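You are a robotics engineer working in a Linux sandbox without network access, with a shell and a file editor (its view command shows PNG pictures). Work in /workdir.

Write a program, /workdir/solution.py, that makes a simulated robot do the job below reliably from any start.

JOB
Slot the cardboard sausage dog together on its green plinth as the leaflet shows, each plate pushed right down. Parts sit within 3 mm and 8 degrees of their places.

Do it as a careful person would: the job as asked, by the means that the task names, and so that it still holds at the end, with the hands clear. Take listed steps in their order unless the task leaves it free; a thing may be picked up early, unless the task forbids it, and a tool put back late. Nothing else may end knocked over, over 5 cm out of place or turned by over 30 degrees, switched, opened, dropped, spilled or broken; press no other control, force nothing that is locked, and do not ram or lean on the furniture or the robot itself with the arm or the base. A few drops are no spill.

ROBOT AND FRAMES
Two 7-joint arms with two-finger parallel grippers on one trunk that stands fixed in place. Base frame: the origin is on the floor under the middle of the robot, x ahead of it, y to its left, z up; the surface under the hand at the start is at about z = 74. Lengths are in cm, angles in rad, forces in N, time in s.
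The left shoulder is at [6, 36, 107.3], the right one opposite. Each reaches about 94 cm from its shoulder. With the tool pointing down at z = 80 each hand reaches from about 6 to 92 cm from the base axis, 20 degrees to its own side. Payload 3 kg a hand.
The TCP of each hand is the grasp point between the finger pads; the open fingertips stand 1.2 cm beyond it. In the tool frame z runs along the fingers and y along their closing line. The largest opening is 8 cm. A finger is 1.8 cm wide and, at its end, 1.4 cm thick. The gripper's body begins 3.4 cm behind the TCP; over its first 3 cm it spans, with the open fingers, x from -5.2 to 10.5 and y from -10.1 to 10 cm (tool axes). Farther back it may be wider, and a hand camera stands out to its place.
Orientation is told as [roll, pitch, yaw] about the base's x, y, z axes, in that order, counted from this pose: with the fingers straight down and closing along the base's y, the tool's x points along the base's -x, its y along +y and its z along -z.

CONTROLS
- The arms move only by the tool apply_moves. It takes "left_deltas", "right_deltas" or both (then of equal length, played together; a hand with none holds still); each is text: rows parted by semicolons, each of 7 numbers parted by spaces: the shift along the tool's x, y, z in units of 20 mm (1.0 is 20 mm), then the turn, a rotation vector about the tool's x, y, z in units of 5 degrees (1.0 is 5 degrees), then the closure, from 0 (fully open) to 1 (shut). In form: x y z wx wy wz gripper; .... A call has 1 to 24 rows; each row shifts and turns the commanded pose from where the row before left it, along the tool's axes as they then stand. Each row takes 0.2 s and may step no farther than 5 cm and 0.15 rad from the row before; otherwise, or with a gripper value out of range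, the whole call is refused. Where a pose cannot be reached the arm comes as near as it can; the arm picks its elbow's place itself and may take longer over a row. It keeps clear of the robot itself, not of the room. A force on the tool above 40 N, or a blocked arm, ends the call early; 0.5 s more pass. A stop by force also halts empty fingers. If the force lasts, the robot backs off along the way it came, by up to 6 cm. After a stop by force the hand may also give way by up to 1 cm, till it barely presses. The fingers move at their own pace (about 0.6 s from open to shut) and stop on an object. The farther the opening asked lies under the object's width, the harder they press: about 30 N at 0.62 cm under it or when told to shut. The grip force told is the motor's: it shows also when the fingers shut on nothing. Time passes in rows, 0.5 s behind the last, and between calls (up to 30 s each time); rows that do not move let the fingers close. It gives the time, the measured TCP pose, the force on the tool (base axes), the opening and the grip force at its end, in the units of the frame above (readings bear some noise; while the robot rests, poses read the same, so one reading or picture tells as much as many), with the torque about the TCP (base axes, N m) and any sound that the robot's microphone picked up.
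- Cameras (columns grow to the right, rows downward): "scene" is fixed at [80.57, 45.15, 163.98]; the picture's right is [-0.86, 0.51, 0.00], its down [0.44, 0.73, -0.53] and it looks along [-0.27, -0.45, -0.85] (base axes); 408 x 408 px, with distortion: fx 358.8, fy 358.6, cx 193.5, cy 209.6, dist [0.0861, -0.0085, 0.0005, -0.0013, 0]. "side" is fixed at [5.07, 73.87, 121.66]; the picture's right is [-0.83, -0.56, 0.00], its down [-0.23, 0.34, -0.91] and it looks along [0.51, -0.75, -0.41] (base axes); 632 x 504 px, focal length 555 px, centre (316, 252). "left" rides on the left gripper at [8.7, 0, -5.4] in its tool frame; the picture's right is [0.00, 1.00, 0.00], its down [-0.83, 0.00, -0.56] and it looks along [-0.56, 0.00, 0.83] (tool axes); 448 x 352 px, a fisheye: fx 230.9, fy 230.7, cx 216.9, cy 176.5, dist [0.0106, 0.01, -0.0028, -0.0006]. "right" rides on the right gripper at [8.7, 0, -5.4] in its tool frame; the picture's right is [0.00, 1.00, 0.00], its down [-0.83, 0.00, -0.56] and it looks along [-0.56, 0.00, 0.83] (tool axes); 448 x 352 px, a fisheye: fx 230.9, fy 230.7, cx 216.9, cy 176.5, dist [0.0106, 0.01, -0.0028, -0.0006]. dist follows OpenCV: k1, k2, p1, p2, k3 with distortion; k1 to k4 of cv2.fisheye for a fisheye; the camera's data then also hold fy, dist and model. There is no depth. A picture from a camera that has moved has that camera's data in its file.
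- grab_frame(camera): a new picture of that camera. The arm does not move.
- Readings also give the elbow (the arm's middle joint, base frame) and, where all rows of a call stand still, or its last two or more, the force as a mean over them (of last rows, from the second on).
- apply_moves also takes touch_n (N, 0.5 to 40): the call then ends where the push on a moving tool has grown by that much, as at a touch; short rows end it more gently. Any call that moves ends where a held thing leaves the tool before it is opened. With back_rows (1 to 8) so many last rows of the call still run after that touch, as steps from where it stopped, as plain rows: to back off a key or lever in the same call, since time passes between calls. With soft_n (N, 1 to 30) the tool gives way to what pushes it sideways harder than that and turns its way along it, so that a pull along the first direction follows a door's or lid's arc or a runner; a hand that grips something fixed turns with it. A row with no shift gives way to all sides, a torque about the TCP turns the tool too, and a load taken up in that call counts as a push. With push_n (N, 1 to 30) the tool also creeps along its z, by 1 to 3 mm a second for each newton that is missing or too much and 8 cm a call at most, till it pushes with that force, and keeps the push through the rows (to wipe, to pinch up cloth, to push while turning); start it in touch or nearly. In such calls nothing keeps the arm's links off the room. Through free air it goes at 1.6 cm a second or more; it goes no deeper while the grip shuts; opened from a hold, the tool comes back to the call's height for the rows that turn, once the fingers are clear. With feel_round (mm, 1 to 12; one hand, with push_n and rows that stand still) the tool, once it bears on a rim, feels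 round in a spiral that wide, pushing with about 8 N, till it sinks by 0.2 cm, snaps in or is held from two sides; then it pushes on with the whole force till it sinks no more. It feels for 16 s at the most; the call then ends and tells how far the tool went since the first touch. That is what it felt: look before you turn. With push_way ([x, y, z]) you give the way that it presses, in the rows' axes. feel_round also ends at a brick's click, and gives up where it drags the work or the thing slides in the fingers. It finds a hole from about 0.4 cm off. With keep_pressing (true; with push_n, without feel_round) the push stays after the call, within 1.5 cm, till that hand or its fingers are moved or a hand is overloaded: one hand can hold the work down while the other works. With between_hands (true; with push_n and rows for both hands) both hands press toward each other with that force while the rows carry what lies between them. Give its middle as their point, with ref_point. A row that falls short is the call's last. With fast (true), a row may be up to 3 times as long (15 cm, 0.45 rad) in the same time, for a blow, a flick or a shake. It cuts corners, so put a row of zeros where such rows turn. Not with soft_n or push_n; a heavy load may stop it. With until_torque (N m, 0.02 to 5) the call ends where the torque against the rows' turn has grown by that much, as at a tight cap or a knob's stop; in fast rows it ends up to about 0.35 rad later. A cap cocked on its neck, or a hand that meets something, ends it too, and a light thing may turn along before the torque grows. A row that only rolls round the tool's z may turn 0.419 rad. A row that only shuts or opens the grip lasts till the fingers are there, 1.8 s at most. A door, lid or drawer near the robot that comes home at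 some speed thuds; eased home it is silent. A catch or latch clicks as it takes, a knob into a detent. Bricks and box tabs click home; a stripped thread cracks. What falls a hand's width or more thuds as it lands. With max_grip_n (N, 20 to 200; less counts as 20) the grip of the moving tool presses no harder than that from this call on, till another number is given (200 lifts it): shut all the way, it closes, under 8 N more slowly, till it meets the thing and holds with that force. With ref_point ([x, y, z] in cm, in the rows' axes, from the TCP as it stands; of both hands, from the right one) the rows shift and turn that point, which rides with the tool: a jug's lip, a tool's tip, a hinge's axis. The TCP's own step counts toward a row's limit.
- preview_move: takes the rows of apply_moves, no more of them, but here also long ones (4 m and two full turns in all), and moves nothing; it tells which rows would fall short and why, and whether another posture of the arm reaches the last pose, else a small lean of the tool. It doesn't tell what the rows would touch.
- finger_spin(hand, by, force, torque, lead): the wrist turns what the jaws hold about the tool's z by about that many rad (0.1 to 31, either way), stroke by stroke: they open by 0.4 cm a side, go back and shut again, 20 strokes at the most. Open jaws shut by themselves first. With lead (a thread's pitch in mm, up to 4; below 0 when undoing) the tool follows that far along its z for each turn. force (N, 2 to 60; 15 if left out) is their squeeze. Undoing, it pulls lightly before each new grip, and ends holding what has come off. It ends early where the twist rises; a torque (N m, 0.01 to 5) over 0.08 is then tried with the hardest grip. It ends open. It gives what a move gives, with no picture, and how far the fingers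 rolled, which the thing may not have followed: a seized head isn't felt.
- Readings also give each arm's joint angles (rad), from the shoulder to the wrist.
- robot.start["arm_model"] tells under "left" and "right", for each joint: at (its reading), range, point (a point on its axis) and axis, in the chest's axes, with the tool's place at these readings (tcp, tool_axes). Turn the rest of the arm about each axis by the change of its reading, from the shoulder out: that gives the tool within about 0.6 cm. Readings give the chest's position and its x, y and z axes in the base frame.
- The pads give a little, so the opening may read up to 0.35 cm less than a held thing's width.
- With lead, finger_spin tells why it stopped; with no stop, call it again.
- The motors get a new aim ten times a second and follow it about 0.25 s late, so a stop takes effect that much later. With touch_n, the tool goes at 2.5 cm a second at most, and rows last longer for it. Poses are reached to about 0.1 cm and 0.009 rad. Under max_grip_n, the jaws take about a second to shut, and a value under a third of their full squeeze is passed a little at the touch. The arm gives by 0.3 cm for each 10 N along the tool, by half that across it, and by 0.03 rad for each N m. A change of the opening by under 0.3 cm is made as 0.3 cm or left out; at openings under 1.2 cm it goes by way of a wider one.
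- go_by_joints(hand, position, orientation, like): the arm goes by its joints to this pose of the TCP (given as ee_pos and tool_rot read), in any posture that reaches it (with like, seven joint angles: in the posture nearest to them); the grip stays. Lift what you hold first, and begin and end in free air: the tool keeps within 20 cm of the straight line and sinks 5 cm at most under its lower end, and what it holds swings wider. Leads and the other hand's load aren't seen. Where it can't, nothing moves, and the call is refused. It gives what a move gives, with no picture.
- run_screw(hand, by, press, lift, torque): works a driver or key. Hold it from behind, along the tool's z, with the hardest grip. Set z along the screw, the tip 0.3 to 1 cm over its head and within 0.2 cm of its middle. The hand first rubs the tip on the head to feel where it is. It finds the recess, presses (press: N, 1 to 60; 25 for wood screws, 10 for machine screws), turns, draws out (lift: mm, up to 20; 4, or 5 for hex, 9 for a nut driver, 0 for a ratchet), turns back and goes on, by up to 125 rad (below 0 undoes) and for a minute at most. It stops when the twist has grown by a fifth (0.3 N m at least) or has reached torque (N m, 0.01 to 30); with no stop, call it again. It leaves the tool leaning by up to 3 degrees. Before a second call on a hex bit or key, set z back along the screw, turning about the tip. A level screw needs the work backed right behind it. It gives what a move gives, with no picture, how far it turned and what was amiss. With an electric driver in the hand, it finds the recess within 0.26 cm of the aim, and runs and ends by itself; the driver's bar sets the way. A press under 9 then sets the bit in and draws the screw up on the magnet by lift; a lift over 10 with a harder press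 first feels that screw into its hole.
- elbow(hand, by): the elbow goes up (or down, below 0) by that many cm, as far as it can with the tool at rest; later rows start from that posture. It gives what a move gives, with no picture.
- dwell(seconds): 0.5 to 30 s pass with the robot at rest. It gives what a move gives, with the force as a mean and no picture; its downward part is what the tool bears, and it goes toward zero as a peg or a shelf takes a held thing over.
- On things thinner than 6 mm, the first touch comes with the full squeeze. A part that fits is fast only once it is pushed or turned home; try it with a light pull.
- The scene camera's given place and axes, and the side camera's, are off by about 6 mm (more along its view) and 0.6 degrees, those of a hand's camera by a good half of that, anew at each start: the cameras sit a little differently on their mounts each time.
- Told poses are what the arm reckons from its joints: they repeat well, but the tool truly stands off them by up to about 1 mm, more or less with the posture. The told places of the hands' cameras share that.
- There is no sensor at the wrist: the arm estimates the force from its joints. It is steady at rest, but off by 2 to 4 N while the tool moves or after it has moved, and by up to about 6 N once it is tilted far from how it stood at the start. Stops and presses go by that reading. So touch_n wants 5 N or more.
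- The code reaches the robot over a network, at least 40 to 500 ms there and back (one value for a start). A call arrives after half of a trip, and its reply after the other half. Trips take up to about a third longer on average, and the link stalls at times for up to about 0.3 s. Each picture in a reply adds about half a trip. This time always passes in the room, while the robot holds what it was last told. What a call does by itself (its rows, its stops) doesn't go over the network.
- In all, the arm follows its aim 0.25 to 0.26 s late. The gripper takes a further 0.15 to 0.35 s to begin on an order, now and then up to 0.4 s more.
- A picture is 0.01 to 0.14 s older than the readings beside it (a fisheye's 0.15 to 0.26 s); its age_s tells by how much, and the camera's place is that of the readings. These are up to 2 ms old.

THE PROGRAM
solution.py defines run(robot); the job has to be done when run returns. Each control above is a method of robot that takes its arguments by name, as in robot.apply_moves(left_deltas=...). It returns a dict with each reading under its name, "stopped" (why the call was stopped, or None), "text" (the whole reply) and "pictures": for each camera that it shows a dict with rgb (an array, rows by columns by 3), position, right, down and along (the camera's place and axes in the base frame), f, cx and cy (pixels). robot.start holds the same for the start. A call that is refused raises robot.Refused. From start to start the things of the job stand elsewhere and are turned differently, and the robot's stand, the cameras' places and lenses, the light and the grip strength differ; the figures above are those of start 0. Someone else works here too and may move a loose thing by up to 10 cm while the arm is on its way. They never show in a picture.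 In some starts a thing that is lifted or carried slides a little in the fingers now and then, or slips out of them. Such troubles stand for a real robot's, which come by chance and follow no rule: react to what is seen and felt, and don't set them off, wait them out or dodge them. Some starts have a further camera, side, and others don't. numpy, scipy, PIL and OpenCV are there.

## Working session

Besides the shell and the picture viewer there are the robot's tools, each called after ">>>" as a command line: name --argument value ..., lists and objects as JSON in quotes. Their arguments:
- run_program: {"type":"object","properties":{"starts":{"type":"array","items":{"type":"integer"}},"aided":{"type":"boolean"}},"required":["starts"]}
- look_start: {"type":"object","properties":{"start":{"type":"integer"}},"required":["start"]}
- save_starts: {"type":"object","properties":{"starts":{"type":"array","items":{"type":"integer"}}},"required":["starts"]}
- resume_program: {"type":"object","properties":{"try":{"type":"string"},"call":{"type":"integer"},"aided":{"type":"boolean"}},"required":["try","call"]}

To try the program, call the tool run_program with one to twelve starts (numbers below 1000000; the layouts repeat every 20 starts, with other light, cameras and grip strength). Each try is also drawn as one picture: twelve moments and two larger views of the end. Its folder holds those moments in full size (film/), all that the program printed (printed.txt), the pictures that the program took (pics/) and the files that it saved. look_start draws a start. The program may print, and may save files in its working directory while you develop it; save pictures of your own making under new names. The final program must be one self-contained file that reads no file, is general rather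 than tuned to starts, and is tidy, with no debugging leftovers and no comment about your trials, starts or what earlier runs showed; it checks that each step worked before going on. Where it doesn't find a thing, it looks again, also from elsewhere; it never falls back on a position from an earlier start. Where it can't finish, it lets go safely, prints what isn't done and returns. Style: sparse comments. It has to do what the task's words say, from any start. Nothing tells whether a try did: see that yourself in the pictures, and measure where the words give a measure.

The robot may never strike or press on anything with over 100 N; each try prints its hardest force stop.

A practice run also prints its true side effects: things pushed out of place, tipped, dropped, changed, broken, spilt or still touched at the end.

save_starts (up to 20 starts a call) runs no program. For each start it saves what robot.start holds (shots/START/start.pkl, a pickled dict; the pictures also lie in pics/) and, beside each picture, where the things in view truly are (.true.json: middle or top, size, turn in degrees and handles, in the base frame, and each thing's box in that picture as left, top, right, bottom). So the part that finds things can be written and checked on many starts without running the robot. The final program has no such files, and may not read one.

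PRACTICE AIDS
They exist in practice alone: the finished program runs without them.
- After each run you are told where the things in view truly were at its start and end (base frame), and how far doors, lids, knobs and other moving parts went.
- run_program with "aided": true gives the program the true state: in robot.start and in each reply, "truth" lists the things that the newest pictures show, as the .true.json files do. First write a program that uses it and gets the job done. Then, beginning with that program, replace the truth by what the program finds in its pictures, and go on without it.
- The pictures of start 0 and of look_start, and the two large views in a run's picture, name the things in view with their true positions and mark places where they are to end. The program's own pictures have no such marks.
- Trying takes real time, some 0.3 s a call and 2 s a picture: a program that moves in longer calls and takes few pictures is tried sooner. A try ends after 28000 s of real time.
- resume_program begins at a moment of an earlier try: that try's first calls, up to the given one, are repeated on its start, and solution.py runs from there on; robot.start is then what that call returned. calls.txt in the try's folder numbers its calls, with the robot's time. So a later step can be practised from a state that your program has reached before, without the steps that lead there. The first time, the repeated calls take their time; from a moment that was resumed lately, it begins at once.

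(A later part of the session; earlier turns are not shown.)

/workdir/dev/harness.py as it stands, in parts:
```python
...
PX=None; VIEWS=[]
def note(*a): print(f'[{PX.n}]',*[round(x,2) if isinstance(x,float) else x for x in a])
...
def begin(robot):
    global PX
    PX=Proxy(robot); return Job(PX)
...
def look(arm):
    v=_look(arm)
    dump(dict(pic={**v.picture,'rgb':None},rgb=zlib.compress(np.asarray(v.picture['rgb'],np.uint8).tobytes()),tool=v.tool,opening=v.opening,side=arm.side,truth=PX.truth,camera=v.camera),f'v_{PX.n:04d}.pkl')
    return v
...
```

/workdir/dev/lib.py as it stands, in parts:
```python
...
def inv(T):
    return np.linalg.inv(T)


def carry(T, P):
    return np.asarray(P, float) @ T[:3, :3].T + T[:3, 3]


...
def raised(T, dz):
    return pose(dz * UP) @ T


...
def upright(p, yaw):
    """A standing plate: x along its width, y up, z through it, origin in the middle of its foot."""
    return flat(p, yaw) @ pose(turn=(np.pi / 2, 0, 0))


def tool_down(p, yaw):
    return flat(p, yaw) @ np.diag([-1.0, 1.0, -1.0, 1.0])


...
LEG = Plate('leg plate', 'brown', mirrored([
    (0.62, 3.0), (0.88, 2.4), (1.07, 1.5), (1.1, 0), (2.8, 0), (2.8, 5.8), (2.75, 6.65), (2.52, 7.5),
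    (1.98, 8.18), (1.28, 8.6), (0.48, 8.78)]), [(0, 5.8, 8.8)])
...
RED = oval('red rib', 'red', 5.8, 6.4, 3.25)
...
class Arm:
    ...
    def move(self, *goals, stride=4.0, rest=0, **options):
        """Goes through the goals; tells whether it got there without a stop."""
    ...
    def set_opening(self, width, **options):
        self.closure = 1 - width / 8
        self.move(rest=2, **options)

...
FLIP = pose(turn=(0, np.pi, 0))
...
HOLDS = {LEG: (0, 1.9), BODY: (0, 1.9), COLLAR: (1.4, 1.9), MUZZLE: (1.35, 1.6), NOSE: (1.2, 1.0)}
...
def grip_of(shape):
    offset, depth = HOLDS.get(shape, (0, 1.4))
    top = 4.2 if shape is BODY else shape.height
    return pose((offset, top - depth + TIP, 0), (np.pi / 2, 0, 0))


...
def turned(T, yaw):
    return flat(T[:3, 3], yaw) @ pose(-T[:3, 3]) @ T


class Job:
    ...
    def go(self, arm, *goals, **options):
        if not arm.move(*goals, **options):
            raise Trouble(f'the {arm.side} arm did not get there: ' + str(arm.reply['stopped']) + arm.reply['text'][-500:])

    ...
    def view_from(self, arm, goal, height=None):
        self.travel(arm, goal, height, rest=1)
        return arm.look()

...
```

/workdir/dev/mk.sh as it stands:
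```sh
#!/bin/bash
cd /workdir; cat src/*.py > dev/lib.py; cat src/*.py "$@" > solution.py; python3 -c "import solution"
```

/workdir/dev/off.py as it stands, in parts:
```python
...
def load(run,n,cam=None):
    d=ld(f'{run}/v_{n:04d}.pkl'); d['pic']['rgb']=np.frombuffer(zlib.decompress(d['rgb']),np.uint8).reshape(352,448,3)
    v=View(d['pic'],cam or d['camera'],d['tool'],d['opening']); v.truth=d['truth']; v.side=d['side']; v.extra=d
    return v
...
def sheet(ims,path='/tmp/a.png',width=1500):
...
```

```bash
cd /workdir && cat > dev/t_e.py <<'EOF'

def run(robot):
    J=begin(robot); J.floor=74.6; arm=J.left
    ts0=robot.start['truth']
    pl=[t for t in ts0 if 'plinth' in t['name']][0]; J.floor=pl['foot_top_z'][0]
    def dev(sh,held):
        c=carry(arm.T@held,(0,sh.height/2,0)); t=min((t for t in PX.truth if t['name']==sh.name),key=lambda t:np.linalg.norm(t['centre']-c))
        d=(t['centre']-c)@arm.T[:3,:3]
        return '.' if np.linalg.norm(d)<.17 else f"(x{d[0]:.1f} z{d[2]:.1f} t{t['tilt']})"
    try:
      for k in range(9):
        sh,off,dep=((LEG,0,3.6),(RED,1.3,3),(RED,0,3.4))[k%3]
        cur=sh.name
        t=max((t for t in ts0 if t['name']==sh.name),key=lambda t:t['centre'][1])
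        arm.closure=.75
        J.view_from(arm,tool_down((*t['centre'][:2],J.floor+12),-np.pi/2),J.floor+12)
        t=max((t for t in PX.truth if t['name']==sh.name),key=lambda t:t['centre'][1])
        T=upright((*t['centre'][:2],J.floor+.4),np.radians(t['yaw']))
        if T[1,0]<0: T=T@FLIP
        HOLDS[sh]=(off,dep)
        g=T@grip_of(sh); J.go(arm,raised(g,2),g,stride=2); arm.set_opening(0); g=arm.aim
        held=inv(arm.T)@T; out=[]
        J.go(arm,*(raised(turned(g,.018*(-1)**k),.25*k) for k in range(4) for _ in range(3)),raised(g,1.5),raised(g,3)); out.append(dev(sh,held))
        far=tool_down((*pl['centre'][:2],g[2,3]+12),-1)
        for goals,rest in (((raised(g,12),far),0),((far,),14),((raised(g,12),),0),((far,),0),((raised(g,12),raised(g,3)),0)):
            J.go(arm,*goals,stride=4.5,rest=rest); out.append(dev(sh,held))
        arm.look(); out.append(dev(sh,held)); note(cur,off,round(PX.t),' '.join(out))
        arm.move(g,stride=.5,touch_n=8); arm.set_opening(1.5); J.go(arm,raised(arm.aim,5))
    except Trouble as e:
        note(out,str(e)[:150]); arm.look(); note([(t['centre'],t['tilt']) for t in PX.truth if t['name']==cur])
EOF
dev/mk.sh dev/harness.py dev/t_e.py
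```

```text
(no output)
```

>>> run_program --starts '[0,5,12,25]' --aided true

```text
start 0: the program ran to its end; ended at 94 s after 51 calls; force stops 0; side effects: none; picture: runs/015_start0/film.png
truly, at the start (base frame, cm): green plinth middle [64.2, 1.5, 75.3], turned -90.0 degrees; body plate middle [49.2, 3.5, 79.8], turned -90.0 degrees; leg plate middle [69.6, 36.9, 79.4], turned -90.0 degrees; leg plate middle [69.9, -21.1, 79.4], turned -90.0 degrees; red rib middle [62.3, 28.1, 78.2], turned -90.0 degrees; yellow rib middle [54.9, 28.0, 77.9], turned -90.0 degrees; red rib middle [62.5, -29.9, 78.2], turned -90.0 degrees; yellow rib middle [55.1, -30.0, 77.9], turned -90.0 degrees; blue rib middle [47.7, -21.2, 77.7], turned -90.0 degrees; yellow rib middle [47.7, -30.0, 77.9], turned -90.0 degrees; blue rib middle [55.1, -21.2, 77.7], turned -90.0 degrees; green collar middle [62.2, 36.9, 78.4], turned -90.0 degrees; head plate middle [69.7, 28.1, 77.7], turned -90.0 degrees; muzzle plate middle [47.5, 28.0, 77.0], turned -90.0 degrees; nose plate middle [47.4, 36.8, 76.5], turned -90.0 degrees; ear plate middle [54.8, 36.8, 78.2], turned -90.0 degrees
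truly, at the end (base frame, cm): green plinth middle [64.2, 1.5, 75.3], turned -90.0 degrees; body plate middle [49.2, 3.5, 79.8], turned -90.0 degrees; leg plate middle [65.5, 17.1, 75.6], turned -3.0 degrees; leg plate middle [69.9, -21.1, 79.4], turned -90.0 degrees; red rib middle [62.2, 28.1, 78.2], turned -90.0 degrees; yellow rib middle [54.8, 28.0, 77.9], turned -90.0 degrees; red rib middle [62.5, -29.9, 78.2], turned -90.0 degrees; yellow rib middle [55.1, -30.0, 77.9], turned -90.0 degrees; blue rib middle [47.7, -21.2, 77.7], turned -90.0 degrees; yellow rib middle [47.7, -30.0, 77.9], turned -90.0 degrees; blue rib middle [55.1, -21.2, 77.7], turned -90.0 degrees; green collar middle [62.2, 36.9, 78.4], turned -90.0 degrees; head plate middle [69.6, 28.1, 77.7], turned -90.0 degrees; muzzle plate middle [47.4, 28.0, 77.0], turned -90.0 degrees; nose plate middle [47.4, 36.8, 76.5], turned -90.0 degrees; ear plate middle [54.8, 36.8, 78.2], turned -90.0 degrees
[11] leg plate 0 24 . . . . . . .
[25] red rib 1.3 49 . . . . . . .
[39] red rib 0 73 . . . . . . .
[50] ['.', '.', '.'] the left arm did not get there: stopped in row 7 (left hand): the held thing left the tool; the commanded pose is now the measured onece: [0.4, 0.4, -
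[51] [([65.5, 17.1, 75.6], 80), ([69.9, -21.1, 79.4], 0)]

start 5: the program ran to its end; ended at 221 s after 119 calls; force stops 0; side effects: none; picture: runs/015_start5/film.png
truly, at the start (base frame, cm): green plinth middle [70.6, 5.3, 75.3], turned -89.0 degrees; body plate middle [55.5, 7.1, 79.8], turned -89.0 degrees; leg plate middle [75.6, 40.8, 79.4], turned -89.0 degrees; leg plate middle [76.6, -17.2, 79.4], turned -89.0 degrees; red rib middle [68.3, 31.9, 78.2], turned -89.0 degrees; yellow rib middle [60.9, 31.7, 77.9], turned -89.0 degrees; red rib middle [69.3, -26.1, 78.2], turned -89.0 degrees; yellow rib middle [61.9, -26.3, 77.9], turned -89.0 degrees; blue rib middle [54.4, -17.6, 77.7], turned -89.0 degrees; yellow rib middle [54.5, -26.4, 77.9], turned -89.0 degrees; blue rib middle [61.8, -17.5, 77.7], turned -89.0 degrees; green collar middle [68.2, 40.7, 78.4], turned -89.0 degrees; head plate middle [75.7, 32.0, 77.7], turned -89.0 degrees; muzzle plate middle [53.5, 31.6, 77.0], turned -89.0 degrees; nose plate middle [53.4, 40.4, 76.5], turned -89.0 degrees; ear plate middle [60.8, 40.5, 78.2], turned -89.0 degrees
truly, at the end (base frame, cm): green plinth middle [70.6, 5.3, 75.3], turned -89.0 degrees; body plate middle [55.5, 7.1, 79.8], turned -89.0 degrees; leg plate middle [75.6, 40.8, 79.4], turned -89.0 degrees; leg plate middle [76.6, -17.2, 79.4], turned -89.0 degrees; red rib middle [69.0, 24.2, 77.8], turned -79.0 degrees; yellow rib middle [60.9, 31.7, 77.9], turned -89.0 degrees; red rib middle [69.3, -26.1, 78.2], turned -89.0 degrees; yellow rib middle [61.9, -26.3, 77.9], turned -89.0 degrees; blue rib middle [54.4, -17.6, 77.7], turned -89.0 degrees; yellow rib middle [54.5, -26.4, 77.9], turned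 -89.0 degrees; blue rib middle [61.8, -17.5, 77.7], turned -89.0 degrees; green collar middle [68.2, 40.7, 78.4], turned -89.0 degrees; head plate middle [75.7, 32.0, 77.7], turned -89.0 degrees; muzzle plate middle [53.5, 31.6, 77.0], turned -89.0 degrees; nose plate middle [53.4, 40.4, 76.5], turned -89.0 degrees; ear plate middle [60.8, 40.5, 78.2], turned -89.0 degrees
[11] leg plate 0 24 . . . . . . .
[25] red rib 1.3 50 . . . . . . .
[39] red rib 0 78 . . . . . . .
[53] leg plate 0 104 . . . . . . .
[67] red rib 1.3 131 . . . . . . .
[81] red rib 0 156 . . . . . . .
[95] leg plate 0 182 . . . . . . .
[109] red rib 1.3 207 . . . . . . .
[118] ['.'] the left arm did not get there: stopped in row 6 (left hand): the held thing left the tool; the commanded pose is now the measured one-0.6, 0.9]
right
[119] [([69.0, 24.2, 77.8], 0), ([69.3, -26.1, 78.2], 0)]

start 12: the program ran to its end; ended at 23 s after 10 calls; force stops 0; side effects: none; picture: runs/015_start12/film.png
truly, at the start (base frame, cm): green plinth middle [64.8, 9.7, 75.3], turned -80.0 degrees; body plate middle [51.4, 10.9, 79.8], turned -90.0 degrees; leg plate middle [71.8, 44.3, 79.4], turned -90.0 degrees; leg plate middle [72.2, -13.7, 79.4], turned -90.0 degrees; red rib middle [64.4, 35.5, 78.2], turned -90.0 degrees; yellow rib middle [57.0, 35.4, 77.9], turned -90.0 degrees; red rib middle [64.9, -22.5, 78.2], turned -90.0 degrees; yellow rib middle [57.5, -22.6, 77.9], turned -90.0 degrees; blue rib middle [50.0, -13.8, 77.7], turned -90.0 degrees; yellow rib middle [50.1, -22.6, 77.9], turned -90.0 degrees; blue rib middle [57.4, -13.8, 77.7], turned -90.0 degrees; green collar middle [64.4, 44.3, 78.4], turned -90.0 degrees; head plate middle [71.8, 35.5, 77.7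], turned -90.0 degrees; muzzle plate middle [49.6, 35.4, 77.0], turned -90.0 degrees; nose plate middle [49.6, 44.2, 76.5], turned -90.0 degrees; ear plate middle [57.0, 44.2, 78.2], turned -90.0 degrees
truly, at the end (base frame, cm): green plinth middle [64.8, 9.7, 75.3], turned -80.0 degrees; body plate middle [51.4, 10.9, 79.8], turned -90.0 degrees; leg plate middle [68.8, 2.8, 78.8], turned 8.0 degrees; leg plate middle [72.2, -13.7, 79.4], turned -90.0 degrees; red rib middle [64.4, 35.5, 78.2], turned -90.0 degrees; yellow rib middle [57.0, 35.4, 77.9], turned -90.0 degrees; red rib middle [64.9, -22.5, 78.2], turned -90.0 degrees; yellow rib middle [57.5, -22.6, 77.9], turned -90.0 degrees; blue rib middle [50.0, -13.8, 77.7], turned -90.0 degrees; yellow rib middle [50.1, -22.6, 77.9], turned -90.0 degrees; blue rib middle [57.4, -13.8, 77.7], turned -90.0 degrees; green collar middle [64.4, 44.3, 78.4], turned -90.0 degrees; head plate middle [71.8, 35.5, 77.7], turned -90.0 degrees; muzzle plate middle [49.6, 35.4, 77.0], turned -90.0 degrees; nose plate middle [49.6, 44.2, 76.5], turned -90.0 degrees; ear plate middle [57.0, 44.2, 78.2], turned -90.0 degrees
[9] ['.', '.', '.', '.'] the left arm did not get there: stopped in row 8 (left hand): the held thing left the tool; the commanded pose is now the measured one 0.3, -0.1]
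righ
[10] [([68.8, 2.8, 78.8], 90), ([72.2, -13.7, 79.4], 0)]

start 25: the program ran to its end; ended at 232 s after 121 calls; force stops 0; side effects: none; picture: runs/015_start25/film.png
truly, at the start (base frame, cm): green plinth middle [70.6, 5.3, 75.3], turned -89.0 degrees; body plate middle [55.5, 7.1, 79.8], turned -89.0 degrees; leg plate middle [75.6, 40.8, 79.4], turned -89.0 degrees; leg plate middle [76.6, -17.2, 79.4], turned -89.0 degrees; red rib middle [68.3, 31.9, 78.2], turned -89.0 degrees; yellow rib middle [60.9, 31.7, 77.9], turned -89.0 degrees; red rib middle [69.3, -26.1, 78.2], turned -89.0 degrees; yellow rib middle [61.9, -26.3, 77.9], turned -89.0 degrees; blue rib middle [54.4, -17.6, 77.7], turned -89.0 degrees; yellow rib middle [54.5, -26.4, 77.9], turned -89.0 degrees; blue rib middle [61.8, -17.5, 77.7], turned -89.0 degrees; green collar middle [68.2, 40.7, 78.4], turned -89.0 degrees; head plate middle [75.7, 32.0, 77.7], turned -89.0 degrees; muzzle plate middle [53.5, 31.6, 77.0], turned -89.0 degrees; nose plate middle [53.4, 40.4, 76.5], turned -89.0 degrees; ear plate middle [60.8, 40.5, 78.2], turned -89.0 degrees
truly, at the end (base frame, cm): green plinth middle [70.6, 5.3, 75.3], turned -89.0 degrees; body plate middle [55.5, 7.1, 79.8], turned -89.0 degrees; leg plate middle [75.6, 40.7, 79.4], turned -89.0 degrees; leg plate middle [76.6, -17.2, 79.4], turned -89.0 degrees; red rib middle [69.7, 16.0, 79.2], turned -71.0 degrees; yellow rib middle [60.9, 31.7, 77.9], turned -89.0 degrees; red rib middle [69.3, -26.1, 78.2], turned -89.0 degrees; yellow rib middle [61.9, -26.3, 77.9], turned -89.0 degrees; blue rib middle [54.4, -17.6, 77.7], turned -89.0 degrees; yellow rib middle [54.5, -26.4, 77.9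], turned -89.0 degrees; blue rib middle [61.8, -17.5, 77.7], turned -89.0 degrees; green collar middle [68.2, 40.7, 78.4], turned -89.0 degrees; head plate middle [75.7, 32.0, 77.7], turned -89.0 degrees; muzzle plate middle [53.5, 31.6, 77.0], turned -89.0 degrees; nose plate middle [53.4, 40.4, 76.5], turned -89.0 degrees; ear plate middle [60.8, 40.5, 78.2], turned -89.0 degrees
[11] leg plate 0 24 . . . . . . .
[25] red rib 1.3 52 . . . . . . .
[39] red rib 0 78 . . . . . . .
[53] leg plate 0 106 . . . . . . .
[67] red rib 1.3 133 . . . . . . .
[81] red rib 0 159 . . . . . . .
[95] leg plate 0 185 . . . . . . .
[109] red rib 1.3 211 . . . . . . .
[120] ['.', '.', '.'] the left arm did not get there: stopped in row 5 (left hand): the held thing left the tool; the commanded pose is now the measured onerce: [0.2, 0.8, 
[121] [([69.7, 16.0, 79.2], 0), ([69.3, -26.1, 78.2], 0)]
```

```bash
cd /workdir && cat > /tmp/o.py <<'EOF'
import sys; sys.path.insert(0,'/workdir/dev')
from off import *
ims=[]
for run,n in (('013',104),('013',140),('013',155),('013',185)):
    v=load(f'runs/{run}_start0',n)
    ims.append(cv2.resize(np.clip(v.rgb*1.3,0,255).astype(np.uint8),None,fx=1.7,fy=1.7,interpolation=cv2.INTER_CUBIC))
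sheet(ims,width=1600)
EOF
python3 /tmp/o.py
```

```text
(no output)
```

View /tmp/a.png

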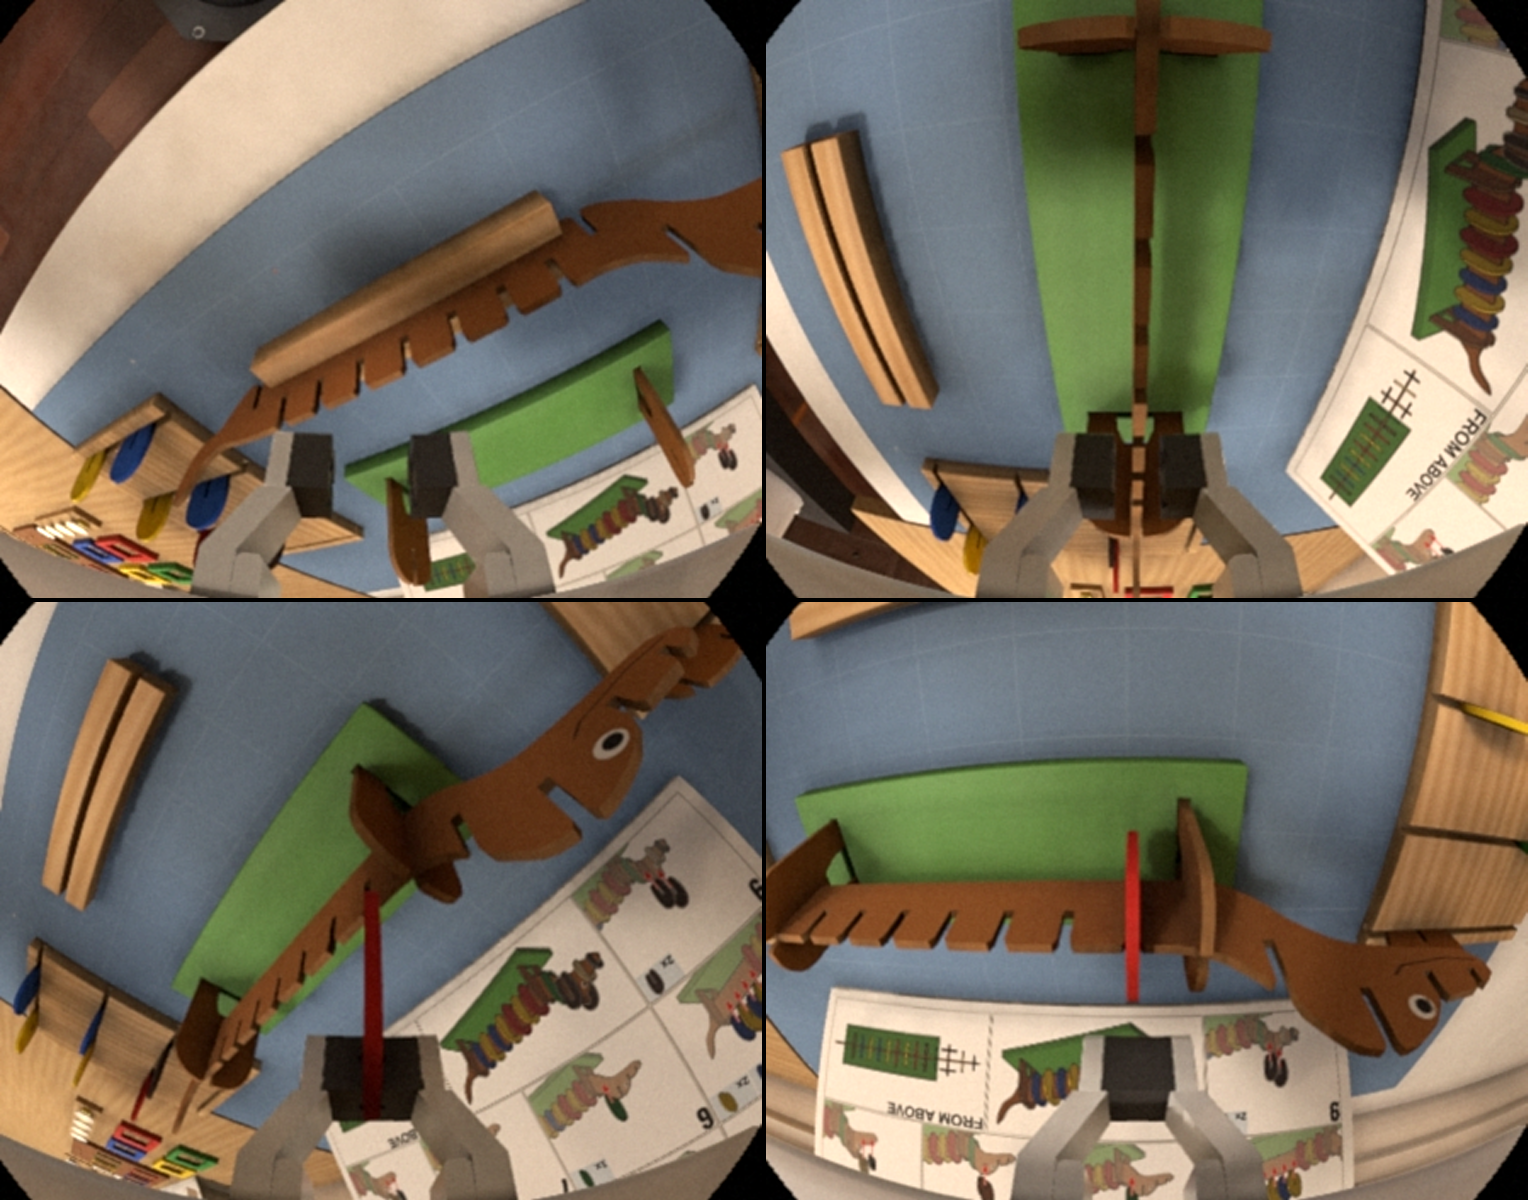

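```bash
cd /workdir && wc -l src/*.py dev/*.py && cat src/a_shapes.py src/b_vision.py
```

```text
   218 src/a_shapes.py
   181 src/b_vision.py
   124 src/c_find.py
    71 src/d_arm.py
   135 src/e_job.py
    34 dev/base0.py
    42 dev/cal0.py
    47 dev/cal1.py
    47 dev/cam.py
    29 dev/col.py
    25 dev/g1.py
    88 dev/geo0.py
    58 dev/harness.py
   729 dev/lib.py
    26 dev/o1.py
    28 dev/o2.py
    37 dev/off.py
    26 dev/t_a.py
    28 dev/t_b.py
    26 dev/t_c.py
    41 dev/t_d.py
    30 dev/t_e.py
    19 dev/t_survey.py
    38 dev/vis0.py
  2127 total
"""Slots the cardboard sausage dog together on its plinth. Lengths in cm, angles in rad."""
import cv2
import numpy as np
from scipy.ndimage import gaussian_filter1d
from scipy.optimize import least_squares
from scipy.spatial.transform import Rotation

UP = np.array([0.0, 0.0, 1.0])
THICK = 0.4
SLOT = 0.46
TIP = 1.25


class Trouble(Exception):
    """A step that could not be done."""


# ---------------------------------------------------------------- poses

def pose(p=(0, 0, 0), turn=(0, 0, 0)):
    T = np.eye(4)
    T[:3, :3] = Rotation.from_rotvec(turn).as_matrix()
    T[:3, 3] = p
    return T


def inv(T):
    return np.linalg.inv(T)


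def carry(T, P):
    return np.asarray(P, float) @ T[:3, :3].T + T[:3, 3]


def turn_of(T):
    return Rotation.from_matrix(T[:3, :3]).as_rotvec()


def yaw_of(T):
    return np.arctan2(T[1, 0], T[0, 0])


def raised(T, dz):
    return pose(dz * UP) @ T


def flat(p, yaw):
    return pose(p, yaw * UP)


def upright(p, yaw):
    """A standing plate: x along its width, y up, z through it, origin in the middle of its foot."""
    return flat(p, yaw) @ pose(turn=(np.pi / 2, 0, 0))


def tool_down(p, yaw):
    return flat(p, yaw) @ np.diag([-1.0, 1.0, -1.0, 1.0])


def wrap(a):
    return (a + np.pi) % (2 * np.pi) - np.pi


# ---------------------------------------------------------------- the kit

# log(R/G), log(B/G) and log brightness against the blue mat, and their spreads
COLOURS = {
    'plinth': ((-0.15, -0.67, -0.2), (0.13, 0.22, 0.7)),
    'brown': ((0.66, -0.8, -0.7), (0.14, 0.25, 0.55)),
    'red': ((1.35, -0.42, -0.85), (0.3, 0.25, 0.6)),
    'yellow': ((0.4, -1.75, -0.45), (0.16, 0.5, 0.6)),
    'blue': ((-0.25, 0.38, -0.7), (0.16, 0.15, 0.5)),
    'green': ((-0.42, -0.85, -0.9), (0.18, 0.28, 0.55)),
    'dark': ((0.45, -0.42, -1.4), (0.13, 0.2, 0.42)),
    'black': ((0.26, -0.25, -1.65), (0.11, 0.18, 0.45)),
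    'cream': ((0.31, -0.45, -0.2), (0.09, 0.14, 0.5)),
}


class Plate:
    """A plate's shape: a clockwise outline and slots given as (x, y of the end, y of the mouth)."""
    RES = 0.02

    def __init__(self, name, colour, outline, slots):
        self.name, self.colour, self.slots = name, colour, slots
        self.outline = outline = np.array(outline, float)
        self.low = outline.min(0) - 0.1
        self.height = outline[:, 1].max()
        size = ((outline.max(0) + 0.1 - self.low) / self.RES).astype(int)
        self.mask = np.zeros(size[::-1], np.uint8)
        cv2.fillPoly(self.mask, [self.cell(outline)], 1)
        for x, end, mouth in slots:
            far = mouth + 3 * np.sign(mouth - end)
            a, b = self.cell([(x - SLOT / 2, end), (x + SLOT / 2, far)]).tolist()
            cv2.rectangle(self.mask, a, b, 0, -1)
        ring = np.vstack([outline, outline[:1]])
        arc = np.r_[0, np.cumsum(np.linalg.norm(np.diff(ring, axis=0), axis=1))]
        at = np.arange(0, arc[-1], 0.15)
        self.rim = np.c_[np.interp(at, arc, ring[:, 0]), np.interp(at, arc, ring[:, 1])]
        along = np.roll(self.rim, -1, 0) - np.roll(self.rim, 1, 0)
        self.rim_normal = np.c_[-along[:, 1], along[:, 0]] / np.linalg.norm(along, axis=1)[:, None]
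        self.plain = np.ones(len(at), bool)
        points, normals = [], []
        for x, end, mouth in slots:
            way = np.sign(mouth - end)
            self.plain &= (abs(self.rim[:, 0] - x) > 0.42) | ((self.rim[:, 1] - end) * way < 0)
            for y in np.arange(0.25, abs(mouth - end) - 0.4, 0.15):
                points += [(x + side * SLOT / 2, end + way * y) for side in (1, -1)]
                normals += [(-1, 0), (1, 0)]
            points += [(x - 0.04, end), (x + 0.04, end)]
            normals += [(0, way)] * 2
        self.points = np.vstack([self.rim[self.plain], points])
        self.normals = np.vstack([self.rim_normal[self.plain], normals])

    def cell(self, P):
        return np.round((np.asarray(P) - self.low) / self.RES).astype(np.int32)

    def covers(self, P):
        c = np.clip(self.cell(P), 0, np.array(self.mask.shape[::-1]) - 1)
        return self.mask[c[..., 1], c[..., 0]] > 0

    def hides(self, P, eye):
        """Which points lie behind the plate, seen from eye; all in the plate's frame."""
        d = eye - P
        span = np.linalg.norm(d, axis=1)
        dz = np.where(abs(d[:, 2]) < 1e-6, 1e-6, d[:, 2])
        a, b = (-0.45 * THICK - P[:, 2]) / dz, (0.45 * THICK - P[:, 2]) / dz
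        near, far = np.maximum(np.minimum(a, b), 0.1 / span), np.minimum(np.maximum(a, b), 1)
        t = near[:, None] + (far - near)[:, None] * np.linspace(0, 1, 12)
        return (far > near) & self.covers(P[:, None, :2] + t[..., None] * d[:, None, :2]).any(1)

    def edges(self, eye):
        """Points, tangents and outward directions of the silhouette seen from eye."""
        rim_seen = np.sum(self.normals * (eye[:2] - self.points), 1) > 0
        out = []
        for side in (1, -1):
            k = rim_seen != (side * eye[2] > THICK / 2)
            if self.colour == 'cream' and abs(eye[2]) > 3:  # only its shaded face stands out from the wood
                k = np.full(len(k), side * eye[2] > 0)
            P, N, one = self.points[k], self.normals[k], np.ones(k.sum())
            out.append((np.c_[P, side * THICK / 2 * one], np.c_[-N[:, 1], N[:, 0], 0 * one], np.c_[N, side * one]))
        facing = np.sum(self.rim_normal * (eye[:2] - self.rim), 1) > 0
        k = (facing != np.roll(facing, 1)) & self.plain
        one = np.ones(k.sum())
        for z in (-0.09, -0.03, 0.03, 0.09):
            out.append((np.c_[self.rim[k], z * one], np.outer(one, UP), np.c_[self.rim_normal[k], 0 * one]))
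        return [np.vstack(x) for x in zip(*out)]


class Board:
    """The plinth's shape: x along its length, z up, origin in the middle of its top."""
    name, colour = 'plinth', 'plinth'
    HEIGHT = 1.4

    def __init__(self):
        rows = []
        for cx, hx, hy, step, out in ((0, 12.415, 4.44, 0.4, 1), (9.6, 0.285, 2.85, 0.15, -1),
                                      (-9.6, 0.285, 2.85, 0.15, -1)):
            for s in (1, -1):
                xs = np.arange(0.3 - hx, hx - 0.29, step) if out > 0 else (-0.1, -0.03, 0.03, 0.1)
                rows += [(cx + x, s * hy, 0, 1, 0, 0, 0, s * out, 0, out) for x in xs]
                rows += [(cx + s * hx, y, 0, 0, 1, 0, s * out, 0, 0, out)
                         for y in np.arange(0.3 - hy, hy - 0.29, step)]
        self.rows = np.array(rows, float)

    def hides(self, P, eye):
        return np.zeros(len(P), bool)

    def edges(self, eye):
        r = self.rows
        r = r[(r[:, 9] < 0) | (np.sum(r[:, 6:9] * (eye - r[:, :3]), 1) < -0.3)]
        return r[:, :3], r[:, 3:6], r[:, 6:9]


def oval(name, colour, width, height, depth, slots=()):
    a = np.linspace(2 * np.pi, 0, 180, endpoint=False)
    x, y = (np.sign(c) * abs(c) ** 0.8 for c in (np.cos(a), np.sin(a)))
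    return Plate(name, colour, np.c_[width / 2 * x, height / 2 * (1 + y)], [(0, depth, 0), *slots])


def mirrored(half):
    return [(-x, y) for x, y in half] + half[::-1]


PLINTH = Board()
LEG = Plate('leg plate', 'brown', mirrored([
    (0.62, 3.0), (0.88, 2.4), (1.07, 1.5), (1.1, 0), (2.8, 0), (2.8, 5.8), (2.75, 6.65), (2.52, 7.5),
    (1.98, 8.18), (1.28, 8.6), (0.48, 8.78)]), [(0, 5.8, 8.8)])
BODY = Plate('body plate', 'brown', [
    (-21.73, 6.18), (-21.53, 6.68), (-21.07, 6.9), (-20.46, 7.02), (-19.14, 7.18), (-18.32, 7.31),
    (-17.66, 7.62), (-17.3, 8.15), (-16.45, 8.8), (-15.54, 9.13), (-14.88, 9.17), (-14.14, 9.0), (-13.25, 8.41),
    (-12.67, 7.58), (-12.02, 6.49), (-11.14, 5.38), (-10.4, 4.85), (-9.56, 4.34), (-8.36, 4.18), (9.35, 4.18),
    (10.85, 4.04), (11.85, 3.89), (12.67, 4.2), (13.47, 4.83), (14.22, 6.17), (14.9, 7.06), (15.38, 7.4),
    (15.4, 6.61), (14.99, 5.0), (14.4, 3.79), (13.56, 3.19), (12.41, 2.57), (11.75, 1.53), (10.88, 0.39),
    (10.16, 0), (-10.46, 0), (-11.34, 0.55), (-12.14, 1.34), (-13.12, 2.66), (-14.12, 3.67), (-15.13, 4.24),
    (-17.16, 4.62), (-19.17, 4.82), (-20.69, 5.0), (-21.35, 5.45)],
    [(-20.43, 6.12, 7.0), (-18.03, 6.02, 7.35), (-14.81, 6.54, 9.15), (-12.0, 3.93, 6.1), (-9.6, 2.0, 0),
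     (9.6, 2.0, 0), *((2.4 * k, 2.2, 4.2) for k in range(-3, 4))])
RED = oval('red rib', 'red', 5.8, 6.4, 3.25)
YELLOW = oval('yellow rib', 'yellow', 5.4, 5.8, 2.95)
BLUE = oval('blue rib', 'blue', 5.0, 5.4, 2.75)
COLLAR = oval('collar', 'green', 4.4, 6.8, 3.45)
HEAD = oval('head plate', 'brown', 6.2, 5.4, 2.2, [(-2, 3.2, 4.8), (2, 3.2, 4.8)])
MUZZLE = oval('muzzle plate', 'cream', 4.2, 4.0, 2.05)
NOSE = oval('nose plate', 'black', 3.0, 3.0, 1.5)
EAR = oval('ear plate', 'dark', 3.6, 6.4, 3.45)
KIT = {LEG: 2, BODY: 1, RED: 2, YELLOW: 3, BLUE: 2, COLLAR: 1, HEAD: 1, NOSE: 1, EAR: 2, MUZZLE: 1}


class Part:
    """A thing at a pose; below the height sunk it is hidden in a groove."""

    def __init__(self, shape, T, sunk=0.0):
        self.shape, self.T, self.sunk = shape, T, sunk

    @property
    def p(self):
        return self.T[:3, 3]


# ---------------------------------------------------------------- seeing

def log_colour(rgb):
    x = np.log(np.maximum(rgb, 0) + 12.0)
    return np.stack([x[..., 0] - x[..., 1], x[..., 2] - x[..., 1], x.mean(-1)], -1)


class Camera:
    """What is known of a hand's camera: its told place, how it sits off that, and the mat's colour in it."""

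    def __init__(self, picture, tool):
        self.place = carry(inv(tool), picture['position'])
        self.mount = np.zeros(6)
        self.mat = None


class View:
    def __init__(self, picture, camera, tool, opening):
        self.picture, self.camera, self.tool, self.opening = picture, camera, tool, opening
        self.rgb = np.asarray(picture['rgb'], np.float32)
        self.told_eye = carry(tool, camera.place)
        self.told_axes = np.array([picture[k] for k in ('right', 'down', 'along')], float)
        self.colours = log_colour(cv2.GaussianBlur(self.rgb, (0, 0), 0.7))
        self.maps = {}
        c = self.colours
        mat = c[(c[..., 0] < -0.03) & (c[..., 1] > 0) & (c[..., 1] < 0.3) & (c[..., 2] > 3.9)]
        self.mat = np.median(mat, 0) if len(mat) > 4000 else camera.mat
        if self.mat is None:
            self.mat = np.array([-0.08, 0.06, np.median(c[..., 2])])
        if camera.mat is None and len(mat) > 4000:
            camera.mat = self.mat
        self.clear = self.clear_of_hand()

    @property
    def eye(self):
        return self.told_eye + self.camera.mount[:3] @ self.told_axes

    @property
    def axes(self):
        return Rotation.from_rotvec(self.camera.mount[3:]).as_matrix() @ self.told_axes

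    def project(self, P):
        q = (P - self.eye) @ self.axes.T
        pic, k = self.picture, self.picture['dist']
        r = np.hypot(q[..., 0], q[..., 1]) + 1e-9
        a = np.minimum(np.arctan2(r, q[..., 2]), 1.5)
        a2 = a * a
        s = a * (1 + a2 * (k[0] + a2 * (k[1] + a2 * (k[2] + a2 * k[3])))) / r
        return np.stack([pic['f'] * q[..., 0] * s + pic['cx'], pic['fy'] * q[..., 1] * s + pic['cy']], -1)

    def clear_of_hand(self):
        h, w = self.rgb.shape[:2]
        clear = np.zeros((h, w), np.float32)
        cv2.circle(clear, (w // 2, h // 2), int(0.53 * w), 1, -1)
        clear[:4] = clear[-24:] = clear[:, :4] = clear[:, -4:] = 0
        for side in (1, -1):
            for stations in (((1.35, -0.06, 1.6), (-1.1, -0.06, 1.9)), ((-0.6, 0.5, 1.9), (-3.6, 0.8, 3.4))):
                corners = [(x, side * (self.opening / 2 + y), z)
                           for z, *ys in stations for y in ys for x in (-1.15, 1.15)]
                hull = cv2.convexHull(self.project(carry(self.tool, corners)).round().astype(np.int32))
                cv2.fillConvexPoly(clear, hull, 0)
        return clear

    def like(self, colour):
        if colour == 'shaded cream' and colour not in self.maps:
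            light = self.colours[..., 2]
            around = cv2.medianBlur((light * 45).astype(np.uint8), 45) / 45
            self.maps[colour] = (self.like('cream') * np.clip((around - light - 0.08) / 0.15, 0, 1)).astype(np.float32)
        if colour not in self.maps:
            mean, spread = COLOURS[colour]
            d2 = np.sum(((self.colours - self.mat - mean) / spread) ** 2, -1)
            self.maps[colour] = (1 / (1 + (d2 / 5) ** 2)).astype(np.float32)
        return self.maps[colour]

    @staticmethod
    def sample(image, uv, how=cv2.INTER_LINEAR):
        grid = uv.astype(np.float32).reshape(-1, 2)
        n = len(grid)
        grid = np.vstack([grid, np.zeros((-n % 512 + 512, 2), np.float32)]).reshape(-1, 512, 2)
        out = cv2.remap(image, grid, None, how, borderValue=0)
        return out.reshape(-1, *image.shape[2:])[:n].reshape(*uv.shape[:-1], *image.shape[2:])

    def outline(self, part, others=()):
        """The part's silhouette points that should show: in its own frame, in the picture, and their normals."""
        P, T, N = part.shape.edges(carry(inv(part.T), self.eye))
        keep = P[:, 1] > part.sunk if part.sunk else np.ones(len(P), bool)
        P, T, N = P[keep], T[keep], N[keep]
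        uv = self.project(carry(part.T, P))
        t = self.project(carry(part.T, P + 0.01 * T)) - uv
        length = np.linalg.norm(t, axis=1) + 1e-9
        n = np.c_[-t[:, 1], t[:, 0]] / length[:, None]
        n *= np.sign(np.sum(n * (self.project(carry(part.T, P + 0.01 * N)) - uv), 1))[:, None]
        keep = (self.sample(self.clear, uv) > 0.99) & (length > 0.015)
        beside = carry(part.T, P + 0.04 * N)
        for other in (part, *(o for o in others if o is not part)):
            back = inv(other.T)
            keep &= ~other.shape.hides(carry(back, beside), carry(back, self.eye))
        return P[keep], uv[keep], n[keep]

    def find_edges(self, uv, n, reach, colour=None, sign=0):
        """The offset of the best colour step along each normal, and whether there is one."""
        d = np.arange(-reach - 3, reach + 3.01, 0.5)
        line = uv[:, None] + d[None, :, None] * n[:, None]
        t = np.c_[-n[:, 1], n[:, 0]][:, None]
        profile = sum(self.sample(self.rgb, line + k * t, cv2.INTER_CUBIC) for k in (-0.8, 0, 0.8)) / 3
        slope = 2 * gaussian_filter1d(profile, 1.4, axis=1, order=1)
        step = np.linalg.norm(slope, axis=2)
        good = (abs(d) <= reach) & (step > 2.5) & (step >= np.roll(step, 1, 1)) & (step > np.roll(step, -1, 1))
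        score = np.sqrt(step) * np.exp(-0.5 * (d / reach) ** 2)
        if sign:
            good &= sign * slope.sum(2) > 0
        if colour:
            like = self.sample(self.like(colour), line)
            inner, outer = np.roll(like, 4, 1), np.roll(like, -4, 1)
            good &= inner > 0.2
            score *= inner * (1.3 - outer)
            if colour == 'plinth':
                good &= (outer < 0.3) | (slope.sum(2) < 0)
            if colour == 'cream':
                good &= step > 0.06 * profile.mean(2)
        i, rows = np.clip((score * good).argmax(1), 1, len(d) - 2), np.arange(len(uv))
        a, b, c = (step[rows, i + k] for k in (-1, 0, 1))
        return d[i] + 0.25 * (a - c) / np.minimum(a - 2 * b + c, -1e-6), good[rows, i]

    def match(self, part, others, reach):
        """Silhouette points, the picture's edges next to them, their normals, and how many should show."""
        P, uv, n = self.outline(part, others)
        if not len(P):
            return P, uv, n, 0
        offset, ok = self.find_edges(uv, n, reach, part.shape.colour)
        return P[ok], (uv + offset[:, None] * n)[ok], n[ok], len(P)


def misfit(view, T, match):
    P, uv, n, _ = match
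    return np.sum((view.project(carry(T, P)) - uv) * n, 1)


def faces(view, part):
    """Whether the view shows the part from the side; edge on, its outline is not to be trusted."""
    eye = carry(inv(part.T), view.eye)
    return abs(eye[2]) > 0.2 * np.linalg.norm(eye)


def match_all(views, parts, others, reach):
    return [(v, p, v.match(p, [*parts, *others], reach)) for v in views for p in parts if faces(v, p)]


def agreement(views, parts, others=()):
    """The share of the parts' silhouettes that the pictures bear out."""
    matches = match_all(views, parts, others, 2)
    hits = sum(np.sum(abs(misfit(v, p.T, m)) < 1.0) for v, p, m in matches)
    return hits / max(sum(m[3] for _, _, m in matches), 25)


def fit(views, parts, spread, others=(), reaches=(5, 3, 2, 1.5), frame=None):
    """Moves the parts as one onto the pictures' edges; spread is the freedom along and about the frame's axes."""
    frame = parts[0].T if frame is None else frame
    starts = {p: inv(frame) @ p.T for p in parts}
    spread, x = np.array(spread, float), np.zeros(6)

    def placed(x):
        return frame @ pose(x[:3] * spread[:3], x[3:] * spread[3:])

    for reach in reaches:
        matches = match_all(views, parts, others, reach)

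        def errors(x):
            T = placed(x)
            return np.concatenate([[], *(misfit(v, T @ starts[p], m) for v, p, m in matches)])

        for _ in range(4):
            r = errors(x)
            J = np.stack([(errors(x + 1e-3 * e) - r) / 1e-3 for e in np.eye(6)], 1)
            w = 1.5 / (1 + (r / (0.3 * reach)) ** 2)
            x = x - np.linalg.solve(J.T @ (J * w[:, None]) + np.eye(6), J.T @ (w * r) + x)
        for p in parts:
            p.T = placed(x) @ starts[p]
    return agreement(views, parts, others)
```

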